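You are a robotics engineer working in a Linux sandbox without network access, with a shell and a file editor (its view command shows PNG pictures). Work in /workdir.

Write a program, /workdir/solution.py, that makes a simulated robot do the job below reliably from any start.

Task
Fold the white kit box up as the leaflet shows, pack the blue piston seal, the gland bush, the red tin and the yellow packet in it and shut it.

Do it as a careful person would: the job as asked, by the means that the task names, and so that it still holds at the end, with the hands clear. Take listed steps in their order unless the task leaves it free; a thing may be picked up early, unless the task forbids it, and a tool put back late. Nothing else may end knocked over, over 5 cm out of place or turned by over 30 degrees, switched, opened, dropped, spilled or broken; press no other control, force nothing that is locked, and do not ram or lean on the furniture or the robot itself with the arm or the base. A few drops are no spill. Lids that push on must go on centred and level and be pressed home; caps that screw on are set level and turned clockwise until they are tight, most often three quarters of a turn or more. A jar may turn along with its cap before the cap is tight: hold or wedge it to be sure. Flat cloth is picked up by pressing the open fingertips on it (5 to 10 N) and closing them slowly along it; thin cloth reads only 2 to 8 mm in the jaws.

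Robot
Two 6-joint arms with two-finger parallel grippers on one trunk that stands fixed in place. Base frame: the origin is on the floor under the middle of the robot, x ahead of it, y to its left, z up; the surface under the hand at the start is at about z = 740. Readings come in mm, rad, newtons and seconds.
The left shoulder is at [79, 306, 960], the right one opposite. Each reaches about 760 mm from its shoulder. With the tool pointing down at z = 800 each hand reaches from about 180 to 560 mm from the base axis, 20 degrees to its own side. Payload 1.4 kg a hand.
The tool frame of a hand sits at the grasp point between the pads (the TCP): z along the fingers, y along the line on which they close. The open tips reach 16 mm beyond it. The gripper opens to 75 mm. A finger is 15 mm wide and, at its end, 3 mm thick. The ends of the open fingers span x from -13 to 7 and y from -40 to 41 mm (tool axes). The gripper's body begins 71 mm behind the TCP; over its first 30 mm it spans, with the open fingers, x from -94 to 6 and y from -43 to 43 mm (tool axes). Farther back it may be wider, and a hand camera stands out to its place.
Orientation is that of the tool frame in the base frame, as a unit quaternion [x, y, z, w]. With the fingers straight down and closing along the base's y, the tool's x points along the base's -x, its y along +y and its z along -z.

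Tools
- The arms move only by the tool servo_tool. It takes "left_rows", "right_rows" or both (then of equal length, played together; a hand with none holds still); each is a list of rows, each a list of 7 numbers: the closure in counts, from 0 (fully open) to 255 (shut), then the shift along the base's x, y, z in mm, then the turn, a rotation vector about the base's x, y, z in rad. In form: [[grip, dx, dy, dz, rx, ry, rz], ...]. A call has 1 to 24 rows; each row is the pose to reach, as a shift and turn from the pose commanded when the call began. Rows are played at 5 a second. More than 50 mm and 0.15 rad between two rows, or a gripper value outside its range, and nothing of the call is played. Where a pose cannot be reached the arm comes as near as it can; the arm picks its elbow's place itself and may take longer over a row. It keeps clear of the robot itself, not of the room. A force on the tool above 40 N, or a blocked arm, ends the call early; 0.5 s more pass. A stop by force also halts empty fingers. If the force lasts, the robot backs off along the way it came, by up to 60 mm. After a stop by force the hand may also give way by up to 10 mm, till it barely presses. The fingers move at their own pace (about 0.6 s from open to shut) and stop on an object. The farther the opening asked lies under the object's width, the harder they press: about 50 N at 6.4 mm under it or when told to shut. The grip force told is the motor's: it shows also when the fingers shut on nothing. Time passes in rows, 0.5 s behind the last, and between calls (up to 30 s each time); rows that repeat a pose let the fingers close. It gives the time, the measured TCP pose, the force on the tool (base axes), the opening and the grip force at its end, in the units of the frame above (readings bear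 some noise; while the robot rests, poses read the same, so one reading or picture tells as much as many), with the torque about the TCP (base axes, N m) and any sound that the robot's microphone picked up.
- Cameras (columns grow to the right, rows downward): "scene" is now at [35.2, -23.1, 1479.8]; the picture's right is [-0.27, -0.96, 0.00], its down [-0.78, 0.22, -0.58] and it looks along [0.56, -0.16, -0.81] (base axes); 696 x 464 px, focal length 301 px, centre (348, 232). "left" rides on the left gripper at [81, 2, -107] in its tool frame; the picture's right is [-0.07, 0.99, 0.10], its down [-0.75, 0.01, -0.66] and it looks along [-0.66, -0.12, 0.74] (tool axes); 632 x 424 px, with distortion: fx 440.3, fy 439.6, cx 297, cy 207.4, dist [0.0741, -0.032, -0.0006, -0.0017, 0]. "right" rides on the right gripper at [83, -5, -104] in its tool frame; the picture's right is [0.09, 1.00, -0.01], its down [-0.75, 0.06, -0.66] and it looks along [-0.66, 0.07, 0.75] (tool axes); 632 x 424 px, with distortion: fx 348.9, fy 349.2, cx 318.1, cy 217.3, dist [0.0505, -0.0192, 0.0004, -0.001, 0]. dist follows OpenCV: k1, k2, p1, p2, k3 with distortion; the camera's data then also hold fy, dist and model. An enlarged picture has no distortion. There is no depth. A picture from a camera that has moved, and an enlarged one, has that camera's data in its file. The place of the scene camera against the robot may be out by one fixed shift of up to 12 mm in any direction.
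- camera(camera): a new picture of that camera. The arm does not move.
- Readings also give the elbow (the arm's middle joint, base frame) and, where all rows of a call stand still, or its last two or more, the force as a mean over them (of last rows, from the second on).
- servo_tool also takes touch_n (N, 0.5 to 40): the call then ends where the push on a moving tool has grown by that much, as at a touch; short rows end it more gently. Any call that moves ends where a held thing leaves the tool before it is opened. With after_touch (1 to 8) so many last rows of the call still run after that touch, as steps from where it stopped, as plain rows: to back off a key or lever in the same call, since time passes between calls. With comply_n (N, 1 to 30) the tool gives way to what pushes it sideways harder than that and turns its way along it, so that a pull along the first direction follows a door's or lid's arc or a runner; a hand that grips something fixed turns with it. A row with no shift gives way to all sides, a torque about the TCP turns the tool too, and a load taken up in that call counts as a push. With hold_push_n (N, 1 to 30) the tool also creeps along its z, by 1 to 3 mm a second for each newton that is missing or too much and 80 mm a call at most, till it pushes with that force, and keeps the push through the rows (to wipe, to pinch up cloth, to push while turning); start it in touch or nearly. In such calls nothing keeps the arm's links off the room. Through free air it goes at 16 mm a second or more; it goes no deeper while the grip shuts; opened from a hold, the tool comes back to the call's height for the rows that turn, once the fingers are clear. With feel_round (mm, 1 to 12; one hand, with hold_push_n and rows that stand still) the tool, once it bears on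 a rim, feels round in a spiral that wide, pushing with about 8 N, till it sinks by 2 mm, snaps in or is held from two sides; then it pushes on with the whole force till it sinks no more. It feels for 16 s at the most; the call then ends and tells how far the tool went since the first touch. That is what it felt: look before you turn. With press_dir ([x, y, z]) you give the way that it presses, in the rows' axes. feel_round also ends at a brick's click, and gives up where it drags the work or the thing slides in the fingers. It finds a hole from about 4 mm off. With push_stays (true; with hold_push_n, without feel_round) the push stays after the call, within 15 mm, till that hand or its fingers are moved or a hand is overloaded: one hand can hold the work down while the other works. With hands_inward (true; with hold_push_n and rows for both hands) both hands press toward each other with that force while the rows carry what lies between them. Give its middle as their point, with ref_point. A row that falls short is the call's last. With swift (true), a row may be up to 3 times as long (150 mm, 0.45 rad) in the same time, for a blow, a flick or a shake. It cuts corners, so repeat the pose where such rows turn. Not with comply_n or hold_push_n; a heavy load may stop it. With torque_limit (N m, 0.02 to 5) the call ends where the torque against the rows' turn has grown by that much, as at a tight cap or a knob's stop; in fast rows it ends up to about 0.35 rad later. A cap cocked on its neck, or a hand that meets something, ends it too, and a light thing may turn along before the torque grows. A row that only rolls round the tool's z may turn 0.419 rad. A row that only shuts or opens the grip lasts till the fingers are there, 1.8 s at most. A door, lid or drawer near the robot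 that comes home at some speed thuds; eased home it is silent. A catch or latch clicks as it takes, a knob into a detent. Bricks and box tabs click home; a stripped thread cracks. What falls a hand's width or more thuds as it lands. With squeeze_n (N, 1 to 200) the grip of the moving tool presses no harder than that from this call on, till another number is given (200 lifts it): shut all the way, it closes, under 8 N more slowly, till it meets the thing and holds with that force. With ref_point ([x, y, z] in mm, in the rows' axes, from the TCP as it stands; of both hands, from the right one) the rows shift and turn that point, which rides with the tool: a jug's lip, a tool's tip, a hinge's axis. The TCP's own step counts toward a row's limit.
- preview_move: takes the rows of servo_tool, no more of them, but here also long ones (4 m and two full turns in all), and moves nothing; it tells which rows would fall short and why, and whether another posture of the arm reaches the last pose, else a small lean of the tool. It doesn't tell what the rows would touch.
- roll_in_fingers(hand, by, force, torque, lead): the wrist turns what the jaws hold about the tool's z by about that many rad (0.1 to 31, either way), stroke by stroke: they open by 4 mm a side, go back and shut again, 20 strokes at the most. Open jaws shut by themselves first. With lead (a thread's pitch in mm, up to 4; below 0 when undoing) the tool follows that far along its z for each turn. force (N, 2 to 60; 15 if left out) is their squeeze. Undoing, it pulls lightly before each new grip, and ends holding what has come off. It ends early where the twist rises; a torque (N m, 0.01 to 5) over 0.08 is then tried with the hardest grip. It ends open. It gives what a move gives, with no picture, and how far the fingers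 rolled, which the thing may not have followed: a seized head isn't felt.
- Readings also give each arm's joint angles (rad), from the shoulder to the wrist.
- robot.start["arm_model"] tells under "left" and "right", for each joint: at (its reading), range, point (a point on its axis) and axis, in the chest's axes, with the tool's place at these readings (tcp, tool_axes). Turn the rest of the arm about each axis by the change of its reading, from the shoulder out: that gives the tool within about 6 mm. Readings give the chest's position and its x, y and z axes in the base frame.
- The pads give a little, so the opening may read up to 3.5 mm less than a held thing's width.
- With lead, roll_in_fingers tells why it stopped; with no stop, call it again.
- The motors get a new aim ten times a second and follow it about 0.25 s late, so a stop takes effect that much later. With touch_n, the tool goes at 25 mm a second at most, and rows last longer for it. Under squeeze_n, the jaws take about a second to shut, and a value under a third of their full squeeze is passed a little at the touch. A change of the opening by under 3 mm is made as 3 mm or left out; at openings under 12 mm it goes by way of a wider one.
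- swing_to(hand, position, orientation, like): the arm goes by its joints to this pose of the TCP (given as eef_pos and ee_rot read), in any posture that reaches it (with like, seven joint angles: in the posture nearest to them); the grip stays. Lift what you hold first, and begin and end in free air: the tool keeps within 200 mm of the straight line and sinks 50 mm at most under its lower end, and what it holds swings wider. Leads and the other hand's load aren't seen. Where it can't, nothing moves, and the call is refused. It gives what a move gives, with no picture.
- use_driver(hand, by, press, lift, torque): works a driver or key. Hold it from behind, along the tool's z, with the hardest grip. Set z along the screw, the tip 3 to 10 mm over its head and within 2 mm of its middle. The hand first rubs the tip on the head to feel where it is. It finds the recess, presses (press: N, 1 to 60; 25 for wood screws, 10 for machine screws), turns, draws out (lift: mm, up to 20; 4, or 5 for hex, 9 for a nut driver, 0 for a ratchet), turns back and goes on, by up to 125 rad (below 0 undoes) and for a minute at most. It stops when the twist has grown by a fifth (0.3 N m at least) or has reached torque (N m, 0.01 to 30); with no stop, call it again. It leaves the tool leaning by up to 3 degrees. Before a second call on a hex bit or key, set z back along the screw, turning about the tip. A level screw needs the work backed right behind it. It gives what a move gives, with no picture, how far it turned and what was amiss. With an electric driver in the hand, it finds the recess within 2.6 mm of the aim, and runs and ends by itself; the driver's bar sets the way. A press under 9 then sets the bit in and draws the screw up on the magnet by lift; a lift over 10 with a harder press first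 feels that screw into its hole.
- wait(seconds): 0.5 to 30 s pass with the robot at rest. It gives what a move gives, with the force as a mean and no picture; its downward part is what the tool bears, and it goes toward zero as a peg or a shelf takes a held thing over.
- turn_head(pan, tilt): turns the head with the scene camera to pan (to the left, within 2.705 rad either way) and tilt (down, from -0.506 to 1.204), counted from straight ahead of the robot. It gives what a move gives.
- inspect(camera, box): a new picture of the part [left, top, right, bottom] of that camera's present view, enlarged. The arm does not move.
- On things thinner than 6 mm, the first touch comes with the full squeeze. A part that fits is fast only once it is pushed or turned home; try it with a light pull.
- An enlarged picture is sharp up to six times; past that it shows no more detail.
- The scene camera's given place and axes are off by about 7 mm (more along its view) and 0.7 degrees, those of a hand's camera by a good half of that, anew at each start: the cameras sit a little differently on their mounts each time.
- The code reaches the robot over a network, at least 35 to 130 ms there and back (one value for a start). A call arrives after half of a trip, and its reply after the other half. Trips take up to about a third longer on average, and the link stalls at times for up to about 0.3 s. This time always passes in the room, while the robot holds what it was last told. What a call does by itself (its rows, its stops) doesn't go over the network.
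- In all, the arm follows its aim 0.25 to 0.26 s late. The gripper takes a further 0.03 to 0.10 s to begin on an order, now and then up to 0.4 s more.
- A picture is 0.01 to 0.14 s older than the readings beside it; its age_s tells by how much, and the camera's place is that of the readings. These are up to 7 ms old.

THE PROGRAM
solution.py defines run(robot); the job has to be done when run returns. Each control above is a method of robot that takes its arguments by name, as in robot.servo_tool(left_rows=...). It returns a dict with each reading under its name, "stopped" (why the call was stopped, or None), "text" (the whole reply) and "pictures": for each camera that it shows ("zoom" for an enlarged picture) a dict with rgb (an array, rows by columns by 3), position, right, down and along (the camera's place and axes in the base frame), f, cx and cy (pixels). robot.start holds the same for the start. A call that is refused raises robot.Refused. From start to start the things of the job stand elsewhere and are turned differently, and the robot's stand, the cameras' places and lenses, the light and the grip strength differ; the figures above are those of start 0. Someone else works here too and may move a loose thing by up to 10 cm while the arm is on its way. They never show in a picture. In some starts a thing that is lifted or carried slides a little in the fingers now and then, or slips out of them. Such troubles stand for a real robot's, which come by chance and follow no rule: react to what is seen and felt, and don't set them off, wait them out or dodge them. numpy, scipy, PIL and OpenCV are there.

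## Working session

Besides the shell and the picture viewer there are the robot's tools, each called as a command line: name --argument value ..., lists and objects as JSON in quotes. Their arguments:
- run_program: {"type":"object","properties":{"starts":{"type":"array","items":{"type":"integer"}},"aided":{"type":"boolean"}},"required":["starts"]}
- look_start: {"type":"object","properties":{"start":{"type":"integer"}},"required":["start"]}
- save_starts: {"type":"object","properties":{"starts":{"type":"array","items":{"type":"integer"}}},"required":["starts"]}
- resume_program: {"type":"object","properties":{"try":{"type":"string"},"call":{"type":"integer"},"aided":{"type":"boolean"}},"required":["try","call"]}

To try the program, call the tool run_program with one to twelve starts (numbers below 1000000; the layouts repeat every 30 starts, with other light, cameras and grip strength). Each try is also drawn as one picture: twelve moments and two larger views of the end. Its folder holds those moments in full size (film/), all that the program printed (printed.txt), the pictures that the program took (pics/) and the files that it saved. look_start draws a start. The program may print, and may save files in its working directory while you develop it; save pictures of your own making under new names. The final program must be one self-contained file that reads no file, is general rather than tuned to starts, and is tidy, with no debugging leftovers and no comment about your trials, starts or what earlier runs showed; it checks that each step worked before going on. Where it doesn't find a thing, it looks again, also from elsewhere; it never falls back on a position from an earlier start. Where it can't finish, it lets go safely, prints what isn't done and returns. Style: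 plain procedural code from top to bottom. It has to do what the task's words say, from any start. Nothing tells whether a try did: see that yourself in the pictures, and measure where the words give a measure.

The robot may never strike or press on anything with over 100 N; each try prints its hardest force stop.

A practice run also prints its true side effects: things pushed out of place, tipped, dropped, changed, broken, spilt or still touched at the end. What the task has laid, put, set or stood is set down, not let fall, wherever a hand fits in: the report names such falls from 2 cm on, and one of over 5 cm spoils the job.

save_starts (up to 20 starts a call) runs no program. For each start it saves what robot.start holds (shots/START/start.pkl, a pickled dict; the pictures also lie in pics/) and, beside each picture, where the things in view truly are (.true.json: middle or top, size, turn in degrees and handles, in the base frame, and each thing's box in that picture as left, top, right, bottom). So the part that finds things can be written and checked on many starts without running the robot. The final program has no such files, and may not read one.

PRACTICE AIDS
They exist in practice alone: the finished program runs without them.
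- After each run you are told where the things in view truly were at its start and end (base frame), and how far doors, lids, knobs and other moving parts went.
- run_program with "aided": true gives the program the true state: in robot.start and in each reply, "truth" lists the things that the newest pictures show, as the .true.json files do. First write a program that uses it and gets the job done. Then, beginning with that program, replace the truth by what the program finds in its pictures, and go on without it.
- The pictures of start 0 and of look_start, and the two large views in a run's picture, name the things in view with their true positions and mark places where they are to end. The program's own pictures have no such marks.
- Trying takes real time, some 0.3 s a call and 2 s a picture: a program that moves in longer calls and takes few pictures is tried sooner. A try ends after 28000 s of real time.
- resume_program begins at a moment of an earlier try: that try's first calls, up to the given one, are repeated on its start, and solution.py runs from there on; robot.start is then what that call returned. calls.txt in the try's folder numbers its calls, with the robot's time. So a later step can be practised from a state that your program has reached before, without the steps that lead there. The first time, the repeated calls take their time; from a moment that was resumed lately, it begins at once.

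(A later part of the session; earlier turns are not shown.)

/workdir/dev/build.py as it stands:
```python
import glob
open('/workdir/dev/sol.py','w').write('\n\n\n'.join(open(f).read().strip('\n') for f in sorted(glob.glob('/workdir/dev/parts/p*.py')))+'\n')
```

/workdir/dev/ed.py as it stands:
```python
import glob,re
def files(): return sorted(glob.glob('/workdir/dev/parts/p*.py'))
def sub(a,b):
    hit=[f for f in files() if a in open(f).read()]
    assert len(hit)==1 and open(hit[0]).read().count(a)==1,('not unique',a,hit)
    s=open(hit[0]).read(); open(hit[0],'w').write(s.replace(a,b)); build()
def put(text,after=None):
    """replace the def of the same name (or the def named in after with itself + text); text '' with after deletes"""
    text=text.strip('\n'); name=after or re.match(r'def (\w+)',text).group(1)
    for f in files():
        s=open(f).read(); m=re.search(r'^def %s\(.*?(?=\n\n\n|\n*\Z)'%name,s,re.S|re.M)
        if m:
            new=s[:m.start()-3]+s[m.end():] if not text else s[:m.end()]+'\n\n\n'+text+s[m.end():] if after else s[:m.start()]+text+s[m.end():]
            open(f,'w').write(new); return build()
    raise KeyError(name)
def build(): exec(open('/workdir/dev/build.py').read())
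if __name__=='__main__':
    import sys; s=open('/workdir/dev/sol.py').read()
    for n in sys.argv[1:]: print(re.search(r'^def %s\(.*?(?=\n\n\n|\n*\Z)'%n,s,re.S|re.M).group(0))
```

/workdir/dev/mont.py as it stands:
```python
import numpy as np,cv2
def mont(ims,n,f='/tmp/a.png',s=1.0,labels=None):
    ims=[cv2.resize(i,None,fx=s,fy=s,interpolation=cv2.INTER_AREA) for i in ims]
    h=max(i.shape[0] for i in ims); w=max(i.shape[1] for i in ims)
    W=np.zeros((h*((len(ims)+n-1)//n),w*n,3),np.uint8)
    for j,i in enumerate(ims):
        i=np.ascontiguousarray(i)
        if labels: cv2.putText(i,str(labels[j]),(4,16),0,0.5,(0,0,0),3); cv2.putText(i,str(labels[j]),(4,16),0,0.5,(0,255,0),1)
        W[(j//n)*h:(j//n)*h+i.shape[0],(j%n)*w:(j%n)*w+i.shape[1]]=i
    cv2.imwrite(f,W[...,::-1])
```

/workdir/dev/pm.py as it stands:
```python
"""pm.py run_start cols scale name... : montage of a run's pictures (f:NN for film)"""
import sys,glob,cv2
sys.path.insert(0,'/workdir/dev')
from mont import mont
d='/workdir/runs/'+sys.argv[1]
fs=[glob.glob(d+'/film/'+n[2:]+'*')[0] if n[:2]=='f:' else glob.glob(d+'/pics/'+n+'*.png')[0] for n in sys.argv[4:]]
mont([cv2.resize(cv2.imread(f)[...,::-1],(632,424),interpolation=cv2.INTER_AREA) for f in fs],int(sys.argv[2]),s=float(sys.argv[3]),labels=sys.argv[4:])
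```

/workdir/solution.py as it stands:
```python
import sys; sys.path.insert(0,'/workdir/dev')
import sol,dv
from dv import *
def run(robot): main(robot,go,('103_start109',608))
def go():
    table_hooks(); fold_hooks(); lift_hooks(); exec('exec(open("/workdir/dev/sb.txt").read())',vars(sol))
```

resume_program --try "103_start109" --call 608 --aided true

```text
start 109: the program ran to its end; ended at 847 s after 300 calls; force stops 0; side effects: none; picture: runs/111_start109/film.png
truly, at the start (base frame, mm): white kit box middle [507.0, -129.0, 746.0], turned -120.0 degrees; blue piston seal middle [487.0, 108.0, 752.0], turned -118.0 degrees; white kit box inside top [508.0, -130.0, 747.0], turned -120.0 degrees; gland bush middle [387.0, 191.0, 753.0], turned 19.0 degrees; red tin middle [445.0, -426.0, 753.0], turned 14.0 degrees; yellow packet middle [306.0, -287.0, 753.0], turned 54.0 degrees; white kit box inner wall middle [379.0, -54.0, 746.0], turned to 0.0 degrees (shut 90.0, open 0.0); white kit box wall top middle [401.0, -67.0, 746.0], turned to -0.0 degrees (shut 90.0, open 0.0); white kit box right front ear middle [366.0, -173.0, 746.0], turned to -0.0 degrees (shut 90.0, open 0.0); white kit box front wall middle [423.0, -80.0, 746.0], turned to -0.0 degrees (shut 90.0, open 0.0); white kit box right side middle [452.0, -223.0, 746.0], turned to 0.0 degrees (shut 90.0, open 0.0); white kit box left front ear middle [476.0, 15.0, 746.0], turned to -0.0 degrees (shut 90.0, open 0.0); white kit box right back ear middle [535.0, -272.0, 746.0], turned to 0.0 degrees (shut 90.0, open 0.0); white kit box left side middle [562.0, -35.0, 746.0], turned to 0.0 degrees (shut 90.0, open 0.0); white kit box back wall middle [590.0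, -178.0, 746.0], turned to -0.0 degrees (shut 90.0, open 0.0); white kit box right lid wing middle [622.0, -311.0, 746.0], turned to 0.0 degrees (shut 90.0, open 0.0)
truly, at the end (base frame, mm): white kit box middle [343.0, -79.0, 746.0], turned -80.0 degrees; blue piston seal middle [357.0, 315.0, 752.0], turned -91.0 degrees; white kit box inside top [345.0, -78.0, 747.0], turned -80.0 degrees; gland bush middle [387.0, 191.0, 753.0], turned 19.0 degrees; red tin middle [445.0, -426.0, 753.0], turned 14.0 degrees; yellow packet middle [324.0, -48.0, 756.0], turned 10.0 degrees; white kit box right side middle [358.0, -164.0, 768.0], turned to 89.9 degrees (shut 90.0, open 0.0); white kit box right front ear middle [283.0, -148.0, 768.0], turned to 89.6 degrees (shut 90.0, open 0.0); white kit box right back ear middle [424.0, -126.0, 768.0], turned to 89.5 degrees (shut 90.0, open 0.0); white kit box wall top middle [273.0, -91.0, 791.0], turned to 84.6 degrees (shut 90.0, open 0.0); white kit box inner wall middle [277.0, -91.0, 769.0], turned to 94.4 degrees (shut 90.0, open 0.0); white kit box front wall middle [270.0, -92.0, 768.0], turned to 89.4 degrees (shut 90.0, open 0.0); white kit box right lid wing middle [520.0, -129.0, 821.0], turned to 93.1 degrees (shut 90.0, open 0.0); white kit box back wall middle [435.0, -62.0, 758.0], turned to 31.8 degrees (shut 90.0, open 0.0); white kit box left front ear middle [263.0, -35.0, 768.0], turned to 89.6 degrees (shut 90.0, open 0.0); white kit box lid middle [512.0, -48.0, 805.0], turned to -0.6 degrees (shut 90.0, open 0.0)
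truly, parts that move: white kit box inner wall turns from 90 (shut) to 0 (open) degrees: 0 at the start, 0 to 108.9 on the way, 94.4 at the end; white kit box wall top turns from 90 (shut) to 0 (open) degrees: -0 at the start, -0 to 97.6 on the way, 84.6 at the end; white kit box right front ear turns from 90 (shut) to 0 (open) degrees: -0 at the start, -0 to 90.1 on the way, 89.6 at the end; white kit box front wall turns from 90 (shut) to 0 (open) degrees: -0 at the start, -0 to 90.5 on the way, 89.4 at the end; white kit box right side turns from 90 (shut) to 0 (open) degrees: 0 at the start, 0 to 90 on the way, 89.9 at the end; white kit box left front ear turns from 90 (shut) to 0 (open) degrees: -0 at the start, -0 to 90 on the way, 89.6 at the end; white kit box right back ear turns from 90 (shut) to 0 (open) degrees: 0 at the start, 0 to 90.1 on the way, 89.5 at the end; white kit box left side turns from 90 (shut) to 0 (open) degrees: 0 at the start, 0 to 91 on the way, 90.9 at the end
```

```bash
cd /workdir; cat runs/111_start109/log.txt | cut -c1-200; ls runs/111_start109/pics | grep png | tail -50 | tr '\n' ' '
```

```text
617 close y [-0.6  0.9] [169.99, 18.0]
631 pick t607 [342, -77, -85, 0] L91 R90 LF90 RF90 LB89 RB89 F89 T85 I94 B35 LW96 RW93 Fl62 | r e[-1 -6 -3] F[0 1 2] g44
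647 put [ 330. -310.  180.   18.] [ 332. -311.    0.]
661 pick t630 [342, -77, -85, 0]  | r e[-1 -5 -2] F[0 1 2] g44
674 look t645 0.83 [-1.6  0.1 -0.5]
675 place [ 420. -130. -102.] [('y', [-3.0, 1.0], 59.0)]
693 close y [41.2 -4.2] [175.24, 18.0]
707 pick t675 [342, -77, -85, 0]  | r e[ 1 -5 -3] F[0 0 1] g44
727 put [ 330. -310.  -90.   18.] [ 329. -309.   90.]
743 pick t704 [342, -77, -85, 0]  | r e[ 0 -3 -1] F[0 1 1] g61
756 look t718 0.82 [-1.7  0.1 -0.5]
757 place [ 420. -130. -102.] [('y', [-3.0, 0.0], 43.0)]
771 close y [-31.2  -9.2] [102.26, 18.0]
789 pick t750 [348, -80, -81, 0] B32 | r e[ 1 -6 -3] F[0 0 1] g44
805 put [ 330. -310.  180.   18.] [ 330. -310.    0.]
819 pick t776 [348, -80, -81, 0]  | r e[ 1  0 -3] F[0 0 1] g44
832 look t790 0.84 [-2.  -0.1 -1. ]
833 place [ 420. -130. -102.] [('y', [-2.0, -4.0], 18.0)]
839 close y [-0.1  1.9] [10.0, 18.0]
855 close y [-6.2 33.8] [14.04, 18.0]
866 close y [-3.  15.1] [15.26, 18.0]
880 pick t829 [343, -79, -80, 0]  | r e[-2 -4 -3] F[0 0 1] g44
885 look t832 0.85 [-2.1 -0.3 -0.3]
905 put [ 315.9  -46.  -170.3   18. ] [324. -48.  10.]
908 end real256 t847 [343, -79, -80, 0] 
658_right.png 668_right.png 726_zoom.png 727_scene.png 734_right.png 745_right.png 810_zoom.png 811_scene.png 816_right.png 825_right.png 887_zoom.png 888_scene.png 889_zoom.png 894_right.png 905_right.png 910_right.png 921_right.png 941_zoom.png 964_zoom.png 
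```

```bash
cd /workdir; python3 dev/pm.py 111_start109 4 0.5 734_ 745_ 816_ 825_ 887_ 905_ 921_ 941_; cp dev/sol.py solution.py; awk 'length>120' solution.py | wc -l
```

```text
0
```

View /tmp/a.png

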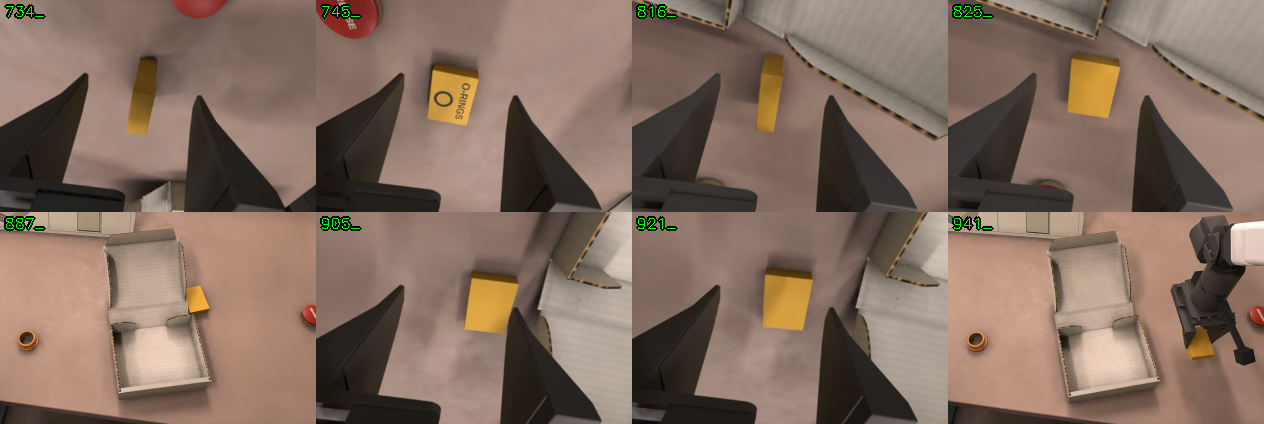

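```bash
cd /workdir; cat runs/108_start121/printed.txt runs/108_start123/printed.txt | cut -c1-260; grep -n "STOP\|SHORT\|PRINT\|place\|LIFT" runs/103_start101/log.txt | cut -c1-220; python3 dev/ed.py lift_edge lift_front hold_down park raise_front crease_top 2>&1 | head -150; grep -l "blocked\|meet the other" runs/09[6-9]*/log.txt runs/10*/printed.txt runs/10*/log.txt 2>/dev/null
```

```text
lift_front: stopped in row 1 (left hand): the arm was blocked; the commanded pose is now the measured one
The box is folded, packed and shut.
lift_front: stopped in row 1 (left hand): the arm was blocked; the commanded pose is now the measured one
lift_front: the arm would meet the other arm
lift_front: stopped in row 5 (left hand): the arm was blocked; the commanded pose is now the measured one
The box is folded, packed and shut.
2:6 place [ 430. -130. -102.] [('y', [-4.0, -6.0], 148.0), ('b', [-1.0, -8.0], 90.0), ('r', [-1.0, -7.0], 45.0), ('g', [-5.0, -10.0], 45.0)]
20:LIFT 10 10 14 14 10 10 18 18 62
24:LIFT 10 4 6 13 18 25 36 51
32:STOP 377 stopped in row 1 (left hand): the arm was blocked; the commanded pose is now the measured one
33:PRINT lift_front: stopped in row 1 (left hand): the arm was blocked; the commanded pose is now the measured one
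36:LIFT 12 1/-0/-0 2/-0/-0 2/0/-0 4/7/6 -0/27/24 -0/7/26
41:STOP 455 stopped in row 2 (left hand): the held thing left the tool; the commanded pose is now the measured one
74:PRINT The box is folded, packed and shut.
def lift_edge(s, crease, out, length, camera, fold, inward, lean=0):
    """Break a crease: press an open finger against the panel's cut edge and wipe that upward, step by step.

    Gives the angle reached, or None if the edge slipped off. Even then it stays a little raised, and holds better
    the next time.
    """
    def arc(a):
        return cs(a) * out + sn(a) * Z

    out = along(*out)
    R = axes(-arc(81) - sn(lean) * along(*camera), along(*camera))
    edge = at(*crease) - 22 * arc(-9) + length * arc(fold) - min(8, length * sn(fold)) * Z
    down = 3 * (length * sn(fold) < 8) * Z
    go(s, *rise(s), *[(edge + 11 * out + z * Z, R, 44) for z in (75, 20, 12, 6)], (edge + 7 * out, R),
       (edge + 7 * out, R, 44, -down))
    go(s, (edge, R, 44, -down - inward * arc(fold)))
    origin, upward = np.r_[tip_now(s)[:2], edge[2] + 2] - length * arc(fold), 180 / length
    for _ in range(20):
        go(s, (origin + length * arc(fold), R, 44, upward * arc(fold + 90) - inward * arc(fold)), ramp=8)
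        way = tip_now(s) - origin
        before, fold = fold, deg(np.arctan2(way[2], way @ out))
        upward += 1.5 * (length * sn(fold - before) < 3)
        if norm(way) < length - 12:
            return None
        if fold > 38:
            return fold
def lift_front(s, inward):
    """Lift the front panels by their edge and swing them upright, so that they spring back half way."""
    pin(-s, -s * 10, 20, 25, out=37, ahead=-2, turn=27, brace=(0, -3))
    fold = lift_edge(s, (s * 14, -74, 0), (0, -1, 0), 93.5, (s, 0, 0), angle("front"), inward, lean=9)
    if fold:
        go(s, *[(at(s * 14, -52 - 92 * cs(a), 92 * sn(a) - 2), tool([-s * sn(a / 4), sn(9), -1], [s, 0, 0]), 44,
                 2 * along(0, sn(a), cs(a)) + 4 * along(0, cs(a), -sn(a))) for a in np.linspace(fold, 92, 6)], speed=12)
    tip, R = tip_now(s) if fold else aim(s)[0], aim(s)[1]
    go(s, (tip + along(0, -5, 5), R), (tip + along(0, -20, 25), R), speed=15, ramp=6)
Traceback (most recent call last):
  File "/workdir/dev/ed.py", line 19, in <module>
    for n in sys.argv[1:]: print(re.search(r'^def %s\(.*?(?=\n\n\n|\n*\Z)'%n,s,re.S|re.M).group(0))
                                 ^^^^^^^^^^^^^^^^^^^^^^^^^^^^^^^^^^^^^^^^^^^^^^^^^^^^^^^^^^^^^^
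AttributeError: 'NoneType' object has no attribute 'group'
runs/108_start121/printed.txt
runs/108_start123/printed.txt
runs/103_start101/log.txt
```

```bash
cd /workdir; cat dev/parts/p5.py
```

```text
# ---------------------------------------------------------------- folding the tray

FRONT = ("front", "top", "inner")  # the panels of the double front wall


def hold(s, x, y, force, out=31, ahead=12, turn=25, brace=(0, 0)):
    """Pin the card to the table with shut fingertips."""
    R = tool([-s * sn(out), sn(ahead), -cs(out)], [s * sn(turn), -cs(turn), 0])
    go(s, *rise(s), *[(at(x, y, z), R, 0) for z in (75, 20, 10, 4)], (at(x, y, 4), R, 0, along(*brace, -force)), ramp=5)


def park(*hands):
    move({s: rise(s) + [(at(s * 190, -20, 100), tool(-Z, [s * .6, -1, 0]), 75)] for s in hands}, ramp=5)


def pin(s, x, y, force, **lean):
    """Hold the floor down, and see that the box has not been moved meanwhile."""
    for _ in range(3):
        if S.arm[s]["push"].any() and norm(aim(s)[0] - at(x, y, 4)) < 8:
            return
        if -s * (aim(-s)[0] - at(0, 0, 0)) @ along(1, 0, 0) < 100:
            park(-s)
        hold(s, x, y, force, **lean)
        look()


def lift_edge(s, crease, out, length, camera, fold, inward, lean=0):
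    """Break a crease: press an open finger against the panel's cut edge and wipe that upward, step by step.

    Gives the angle reached, or None if the edge slipped off. Even then it stays a little raised, and holds better
    the next time.
    """
    def arc(a):
        return cs(a) * out + sn(a) * Z

    out = along(*out)
    R = axes(-arc(81) - sn(lean) * along(*camera), along(*camera))
    edge = at(*crease) - 22 * arc(-9) + length * arc(fold) - min(8, length * sn(fold)) * Z
    down = 3 * (length * sn(fold) < 8) * Z
    go(s, *rise(s), *[(edge + 11 * out + z * Z, R, 44) for z in (75, 20, 12, 6)], (edge + 7 * out, R),
       (edge + 7 * out, R, 44, -down))
    go(s, (edge, R, 44, -down - inward * arc(fold)))
    origin, upward = np.r_[tip_now(s)[:2], edge[2] + 2] - length * arc(fold), 180 / length
    for _ in range(20):
        go(s, (origin + length * arc(fold), R, 44, upward * arc(fold + 90) - inward * arc(fold)), ramp=8)
        way = tip_now(s) - origin
        before, fold = fold, deg(np.arctan2(way[2], way @ out))
        upward += 1.5 * (length * sn(fold - before) < 3)
        if norm(way) < length - 12:
            return None
        if fold > 38:
            return fold


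def crank(s, crease, y, radius, fold, R, force):
    """Push a raised panel round its crease as far as it goes and press it flat, so that it springs back upright."""
    def arc(a, f, way):
        push = f * along(-s * sn(way), 0, cs(way))
        return at(s * (crease + radius * cs(a) + 5 * sn(a)), y, 1 + radius * sn(a) - 5 * cs(a)) + .3 * push, R, 0, push

    needed = 2
    for _ in range(16):
        go(s, arc(fold + 18, needed, fold + 12), speed=6, ramp=4)
        push = push_now(s)
        x, _, z = (tip_now(s) - .3 * push - at(s * crease, y, 1)) @ spin(S.x[2])
        fold = deg(np.arctan2(z, s * x) + 5 / np.hypot(x, z)) % 360
        needed = np.clip(push @ along(-s * sn(fold), 0, cs(fold)), 0, 16)
        if fold > 150:
            break
    go(s, arc(fold + 10, needed + 3, fold + 15), *[arc(170, force, 180)] * 2, ramp=5)
    go(s, arc(fold, 0, 0), (arc(fold, 0, 0)[0] + along(s * 30, 0, 50), R), speed=15, ramp=8)


def lift_side(s, inward):
    pin(-s, -s * 15, 0, 26, out=38, ahead=8, turn=10, brace=(s * 4, 0))
    lift_edge(s, (s * 86.5, 0, 0), (s, 0, 0), 44.5, (0, -1, 0), angle(("side", s)), inward)
    tip, R = tip_now(s), aim(s)[1]
    go(s, (tip + along(s * 5, 0, 0), R), (at(s * 130, 0, 50), R), ramp=6)


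def fold_side(s):
    pin(-s, -s * 15, 0, 26, out=38, ahead=8, turn=10, brace=(s * 4, 0))
    R = tool([-s * sn(28), 0, -cs(28)])
    go(s, *[(at(s * x, 0, z), R, 0) for x, z in [(145, 30), (145, 12), (140, 4), (125, 4), (119, 11)]])
    crank(s, 86.5, 0, 34, 30, R, 25)
    park(s)


def fold_ear(s, end):
    """Sweep an ear in round its upright crease; end is -1 at the front and +1 at the back."""
    path, radius = [], 43 + end
    for a in np.linspace(-68, 172, 16):
        lean = np.interp(a, [40, 130], [.36, 0])
        R = tool([-s * lean, sn(20), -cs(20)]) if end > 0 else \
            tool([-s * lean, 0, -1], [s * sn(np.interp(a, [-45, 40], [50, 35])), cs(35), 0])
        path.append((at(s * (90 - radius * sn(a)), end * (71 + radius * cs(a)), 14), R, 0,
                     (a > 0) * 1.5 * along(-s * cs(a), -end * sn(a), 0)))
    go(s, *rise(s), (path[0][0] + 60 * Z, path[0][1], 0))
    go(s, *path, speed=20)
    go(s, (path[-2][0], R), (path[-3][0] + 60 * Z, R), speed=20)


def fold_ears(s):
    """Fold in the ears of a side that still stand out, and push the side upright again."""
    pin(-s, -s * 33, -15, 16, turn=0)
    for end, name in [(-1, "front ear"), (1, "back ear")]:
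        if angle((name, s)) < 74:
            fold_ear(s, end)
    R = tool([-s * sn(25), 0, -cs(25)])
    go(s, *rise(s), *[(at(s * x, 0, z), R, 0, along(-s * f, 0, 0)) for x, z, f in [
        (135, 75, 0), (135, 22, 0), (110, 25, 0), (90, 28, 2), (90, 28, 2), (110, 35, 0), (135, 75, 0)]], speed=25)


def pin_for_front(s):
    pin(-s, -s * 4, 28, 25, ahead=3, brace=(0, -2))


def lift_front(s, inward):
    """Lift the front panels by their edge and swing them upright, so that they spring back half way."""
    pin(-s, -s * 10, 20, 25, out=37, ahead=-2, turn=27, brace=(0, -3))
    fold = lift_edge(s, (s * 14, -74, 0), (0, -1, 0), 93.5, (s, 0, 0), angle("front"), inward, lean=9)
    if fold:
        go(s, *[(at(s * 14, -52 - 92 * cs(a), 92 * sn(a) - 2), tool([-s * sn(a / 4), sn(9), -1], [s, 0, 0]), 44,
                 2 * along(0, sn(a), cs(a)) + 4 * along(0, cs(a), -sn(a))) for a in np.linspace(fold, 92, 6)], speed=12)
    tip, R = tip_now(s) if fold else aim(s)[0], aim(s)[1]
    go(s, (tip + along(0, -5, 5), R), (tip + along(0, -20, 25), R), speed=15, ramp=6)


def crease_top(s):
    """Straddle the raised front panels and press the lowest one down, so that the other finger bends the upper ones."""
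    def pose(front, off, opening, lean, force=0):
        R = tool([-s * .3, sn(lean), -cs(lean)], [s, 0, 0])
        tip = at(s * 45, -77 - 34 * cs(front), 34 * sn(front) + off) + s * R[:, 1] * opening / 2
        return tip, R, opening, -force * Z

    pin_for_front(s)
    front = angle("front")
    width = 60 * cs(front + 15)
    go(s, *rise(s, 95), pose(front, 70, 65, 15), pose(front, 25, 65, 15), pose(front, 6, 60, 15), speed=20)
    settle(s)
    go(s, pose(front, 4, 60, 15), *[pose(front, 4, width, 15)] * 2)
    go(s, *[pose(front * (1 - u), 3, width - 3 * u, 15 * (1 - u), 8 + 14 * u) for u in (.2, .4, .6, .8, 1, 1, 1)],
       speed=6)
    go(s, pose(10, 5, width, 5), *[pose(10, 8, 60, 10)] * 2, pose(10, 70, 60, 10), ramp=8)


def raise_front(s):
    """Scoop up the inner wall, grip it and carry it up, which sets the front wall's crease."""
    def pose(front, lean):
        return (at(s * 25, -74 - 45 * cs(front) - 18 * sn(lean), 45 * sn(front) + 18 * cs(lean)),
                tool([-s * .4, sn(lean), -cs(lean)], [s, 0, 0]))

    pin_for_front(s)
    tip, R = pose(0, 20)
    go(s, (at(s * 25, -152, 70), R, 60), (at(s * 25, -152, 17), R), (at(s * 25, -140, 17), R, 45),
       (tip, R, 20), (tip, R, 8), speed=20)
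    go(s, *[(tip, R, 0)] * 2)
    go(s, *[(*pose(front, lean), 0, 5 * along(0, sn(front), cs(front)))
            for front, lean in [(20, 20), (40, 17), (60, 10), (88, 0), (88, 0)]], speed=6)
    tip = pose(60, 0)[0]
    go(s, pose(88, 0), (tip, pose(0, 10)[1], 30), (tip + 50 * Z, R), speed=15)


def at_front(s, yz, opening, lean):
    """A waypoint with the jaws across the front wall and the inner fingertip at yz."""
    R = tool([-s * .35, sn(lean), -cs(lean)], [s, 0, 0])
    return at(s * 45, *yz) + s * R[:, 1] * opening / 2, R, opening


def roll_front(s, again):
    """Roll the inner wall over the ears with one finger, till the double wall stands between the jaws."""
    def on_inner(off, *folds):
        a = np.cumsum(folds)
        return -74 - cs(a) @ [45, 6.9, 33] - off * sn(a[2]), sn(a) @ [45, 6.9, 33] - off * cs(a[2])

    pin_for_front(s)
    start = _, top, inner = [angle(name) for name in FRONT]
    if sum(start) > 225:
        go(s, *rise(s, 90), *[at_front(s, (-50, z), 45, 4) for z in (90, 50, 11)], speed=15)
        return
    go(s, *rise(s, 110), at_front(s, (on_inner(22, *start)[0], 110), 0, 20),
       *[at_front(s, on_inner(off, *start), 0, 20) for off in (22, 15, 8)], speed=20)
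    if not again:
        stages = [(on_inner(6, 62, top + 3, inner), 0, 20, (.7, 0)), (on_inner(6, 76, top + 5, inner), 0, 20, (.7, 0)),
                  (on_inner(5, 84, top + 10, inner + 3), 0, 20, (1, -1)),
                  (on_inner(4, 90, top + 20, inner + 5), 15, 18, (1, -2)),
                  (on_inner(3, 90, 70, 7), 50, 14, (1, -3)), (on_inner(2, 90, 88, 10), 55, 10, (0, -5)),
                  (on_inner(2, 90, 100, 15), 55, 8, (-1, -6)), (on_inner(1, 90, 103, 28), 45, 6, (-2, -7))]
    else:
        # Once rolled, the creases are too limp to keep the outer wall up, so the other finger does that.
        stages = [((-73, 62), 0, 8, (0, 0)), ((-73, 61), 50, 8, (0, 0)), ((-73, 59), 50, 32, (0, 0)),
                  ((-66, 61), 44, 36, (.7, 0)), ((-55, 61), 42, 35, (1, 0)), ((-44, 57), 39, 32, (1, -1)),
                  ((-44, 46), 35, 18, (1, -4)), ((-43, 38), 35, 10, (1, -9)), ((-44, 30), 34, 8, (0, -8))]
    extra = 0 * Z
    for yz, opening, lean, push in stages + [(on_inner(0, 90, 100, 43), 30, 4, (0, -7))]:
        tip, R, _ = at_front(s, yz, opening, lean)
        push = along(0, *push) + extra
        go(s, (tip + .4 * push, R, opening, push), speed=8)
        extra = extra + .5 * stiffness(s) @ along(*(aim(s)[0] - tip_now(s)) @ spin(S.x[2]) * [0, 1, 1])
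        extra *= 3 / max(3, norm(extra))


def latch_front(s):
    """Take the double wall loosely, press on its top with the other hand and pinch its foot till the tabs click."""
    before = S.clicks
    for opening in (22, 16, 11, 6):
        width = max(opening, 9.7)
        go(s, *[(*at_front(s, (width - 75.4, 11), width, 2)[:2], opening, -4 * Z)] * 2)
    R, (tip, Q) = tool([s * sn(26), sn(4), -cs(26)], [-s * sn(8), -cs(8), 0]), aim(s)
    go(-s, *rise(-s), (at(-s * 60, -69, 70), R), (at(-s * 60, -69, 52), R), (at(-s * 60, -69, 47), R, 0, -24 * Z),
       speed=20, ramp=6)
    for squeeze, down in [(9, 10), (13, 14), (18, 20)]:
        if S.clicks < before + 2:
            go(s, *[(tip, Q, 0, -down * Z)] * 6, squeeze_n=squeeze)
    go(s, *[(tip, Q, 0, -6 * Z)] * 4, squeeze_n=5)
    go(s, *[(tip, Q, 40)] * 2, squeeze_n=200)
    park(-s)
```

```bash
cd /workdir; sed -n 28,40p runs/103_start101/log.txt | cut -c1-200; cat dev/hh.py; python3 dev/hh.py 103 101 359 420; for r in 108_start121 108_start123; do ls runs/$r/pics | grep png | sed -n 22,60p | tr '\n' ' '; echo; done
```

```text
333 look t293 0.79 [-6.8 -4.3 -0.7] R91/91 RF93/90 RB90/90
338 look t302 0.83 [-7.  -4.1 -0.7]
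358 look t330 0.85 [-6.8 -4.2 -0.9] L92/91 LF93/91 LB90/90
361 look t337 0.83 [-6.8 -4.  -0.9]
STOP 377 stopped in row 1 (left hand): the arm was blocked; the commanded pose is now the measured one
PRINT lift_front: stopped in row 1 (left hand): the arm was blocked; the commanded pose is now the measured one
391 look t360 0.80 [-6.1 -4.8 -1. ] F-1/1 T1/0
394 look t365 0.84 [-6.1 -4.6 -0.9]
LIFT 12 1/-0/-0 2/-0/-0 2/0/-0 4/7/6 -0/27/24 -0/7/26
418 look t382 0.82 [-5.3 -4.  -0.1] F-2/0 T31/7 I0/26
421 look t389 0.84 [-5.3 -5.  -0.1] T31/7 I0/26
433 look t402 0.69 [-6.3 -4.8  0.1] F43/45 T24/9 I0/13
453 roll_front t419 [423, -122, -102, 0] L91 R89 LF90 RF90 LB90 RB90 F89 T20 I129 | l e[ -7   0 -10] F[-1 -1 -1] g30
"""hh.py run start a b : readings of calls a..b in box frame (or base with -b)"""
import sys,pickle; sys.path.insert(0,'/workdir/dev')
import dv,sol,numpy as np
from sol import *
a=sys.argv[1:]; dv.load(int(a[0]),a[1]); lo,hi=int(a[2]),int(a[3])
ks=[k for k in dv.D.states if k<=lo]
if ks: vars(S).update(pickle.loads(dv.D.states[max(ks)])[0])
for n,st,r in pickle.load(open(dv.D.dir+'/hist.pkl','rb')):
    dv.truth(r); t=dv.tr()
    if lo<=n<=hi:
        ks=[k for k in dv.D.states if k<n]
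        if ks: vars(S).update(pickle.loads(dv.D.states[max(ks)])[0])
        S.reply=r; o=[]
        for s in HAND:
            if '-'+HAND[-s][0] in a: continue
            tip,R,_=true_pose(s,read_joints(s)); F=np.array(r[HAND[s]+'_wrist_force'])
            if '-b' in a: tip=tip-S.x[3]*Z
            else: tip=(tip-at(0,0,0))@spin(S.x[2]); F=F@spin(S.x[2])
            o.append('%s%s F%s g%.0f'%(HAND[s][0],tip.round().astype(int),F.round().astype(int),gap(s))+(' h%.0f ty%.1f'%(bearing_of(-R[:,0]),deg(R[2,1])) if '-b' in a else '')+(' q%s'%deg(read_joints(s)).round().astype(int) if '-q' in a else ''))
        print(n,[x for x in st if x not in('go','move','attempt')][-1:][0] if st else '',*o,t)
360 hold l[-135    0   73] F[ 0 -1 -2] g0 r[13 10 -1] F[-1  3 25] g0 [425, -121, -102, 0] 
363 lift_edge l[ -24 -145   76] F[ 3  3 -1] g41 r[13 10 -1] F[-1  3 25] g0 [425, -121, -102, 0] 
365 lift_edge l[ -17 -156    5] F[-3 -4  6] g44 r[13 10 -2] F[-2  5 25] g0 [425, -121, -102, 0] 
367 lift_edge l[ -16 -140    6] F[ -3 -12   3] g46 r[13 10 -2] F[-1  3 24] g0 [425, -121, -102, 0] 
369 lift_edge l[ -16 -139    7] F[ -3 -15   0] g46 r[13 10 -2] F[-1  5 24] g0 [425, -121, -103, 0] 
371 lift_edge l[ -16 -139   10] F[ -1 -12  -1] g46 r[13 11 -2] F[-1  4 24] g0 [425, -121, -103, 0] 
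373 lift_edge l[ -16 -138   13] F[  0 -13   0] g46 r[13 11 -2] F[-1  4 24] g0 [425, -121, -103, 0] F2
375 lift_edge l[ -16 -137   22] F[ -2 -12   0] g46 r[13 11 -2] F[-1  4 26] g0 [426, -121, -103, 0] T6 I5
377 lift_edge l[ -8 -97  49] F[-1 -1  0] g44 r[ 8 16  7] F[0 0 1] g0 [426, -121, -103, 0] F1 T0 I0
379 let_go l[ -19 -116   77] F[3 2 0] g58 r[ 9 16  6] F[-1 -1  1] g0 [426, -121, -103, 0] 
381 let_go l[ -20 -117   79] F[1 1 0] g58 r[ 9 16  6] F[ 1 -1  0] g0 [426, -121, -103, 0] 
382 let_go l[ -16 -113   87] F[1 2 0] g58 r[10 16  6] F[0 0 2] g0 [426, -121, -103, 0] 
384 let_go l[ -16 -112   87] F[ 0  0 -2] g58 r[34 13 37] F[-1  0 -2] g14 [424, -122, -102, 0] 
386 let_go l[ -16 -112   87] F[1 1 0] g58 r[34 17 89] F[ 0 -1 -1] g14 [424, -122, -102, 0] 
387 let_go l[ -16 -112   87] F[ 0  0 -1] g58 r[34 19 91] F[ 0 -1 -1] g14 [424, -122, -102, 0] 
389 look_at_front l[-136 -115   80] F[-2 -3  1] g74 r[34 19 91] F[-1  1  0] g14 [424, -122, -102, 0] 
393 hold l[-138 -115   81] F[-1 -2 -1] g74 r[12 11 -2] F[ 0  4 25] g0 [424, -122, -102, 0] 
396 lift_edge l[ -15 -155    4] F[-2 -3  5] g44 r[13 11 -2] F[ 0  4 25] g0 [424, -122, -102, 0] 
398 lift_edge l[ -15 -141    6] F[ -1 -12   3] g46 r[12 11 -2] F[ 0  3 25] g0 [424, -122, -102, 0] 
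400 lift_edge l[ -15 -140    8] F[ -3 -16   0] g46 r[12 11 -2] F[ 0  4 25] g0 [424, -122, -102, 0] 
402 lift_edge l[ -15 -139    9] F[ -1 -14  -1] g46 r[13 11 -2] F[ 0  5 26] g0 [424, -122, -102, 0] 
404 lift_edge l[ -15 -139   11] F[ -1 -14  -1] g46 r[13 11 -2] F[-1  6 26] g0 [424, -123, -102, 0] F2
406 lift_edge l[ -15 -137   24] F[ -2 -14   0] g46 r[13 12 -2] F[-1  4 26] g0 [425, -123, -103, 0] F4 T7 I6
408 lift_edge l[ -16 -125   43] F[ -3 -13   5] g46 r[13 12 -2] F[-1  5 25] g0 [425, -123, -103, 0] F0 T27 I24
410 lift_edge l[ -1 -43  91] F[-1 -1 -2] g44 r[13 11 -2] F[-1  4 25] g0 [425, -123, -103, 0] T7 I26
412 lift_front l[-22 -46  77] F[ 0 -1  0] g44 r[13 11 -2] F[-2  3 26] g0 [424, -123, -103, 0] 
414 lift_front l[-25 -66 100] F[2 4 0] g44 r[13 11 -2] F[-1  3 26] g0 [424, -123, -103, 0] 
416 look_at_front l[-137 -118   78] F[-1  0  0] g74 r[13 11 -2] F[ 0  4 25] g0 [424, -123, -103, 0] 
420 hold l[-138 -119   78] F[0 1 1] g74 r[ 7 18 -2] F[ 0  2 25] g0 [424, -122, -103, 0] 
177_zoom.png 184_left.png 185_right.png 189_left.png 190_right.png 193_left.png 194_right.png 198_left.png 199_right.png 202_left.png 203_right.png 206_left.png 207_right.png 220_zoom.png 240_zoom.png 241_left.png 278_zoom.png 279_left.png 285_zoom.png 307_zoom.png 308_right.png 342_zoom.png 343_right.png 347_zoom.png 367_zoom.png 368_right.png 374_zoom.png 394_zoom.png 395_left.png 399_zoom.png 431_zoom.png 432_left.png 435_zoom.png 463_zoom.png 464_left.png 467_zoom.png 482_zoom.png 483_left.png 527_zoom.png 
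1076_left.png 1077_right.png 1078_zoom.png 1088_right.png 1111_zoom.png 1132_zoom.png 1133_zoom.png 1142_left.png 1147_left.png 1169_zoom.png 1192_zoom.png 1193_zoom.png 1202_right.png 1222_zoom.png 1239_zoom.png 1240_zoom.png 1249_left.png 1270_zoom.png 127_left.png 1289_zoom.png 1290_zoom.png 1291_left.png 1292_right.png 132_left.png 1349_zoom.png 1350_left.png 1351_right.png 187_scene.png 188_zoom.png 200_scene.png 201_zoom.png 208_left.png 209_right.png 213_left.png 214_right.png 217_left.png 218_right.png 222_left.png 223_right.png 
```

```bash
cd /workdir
cp dev/sol.py solution.py; python3 -m pyflakes solution.py 2>&1 | head; python3 -c "import solution"
```

```text
python3.13: No module named pyflakes
```

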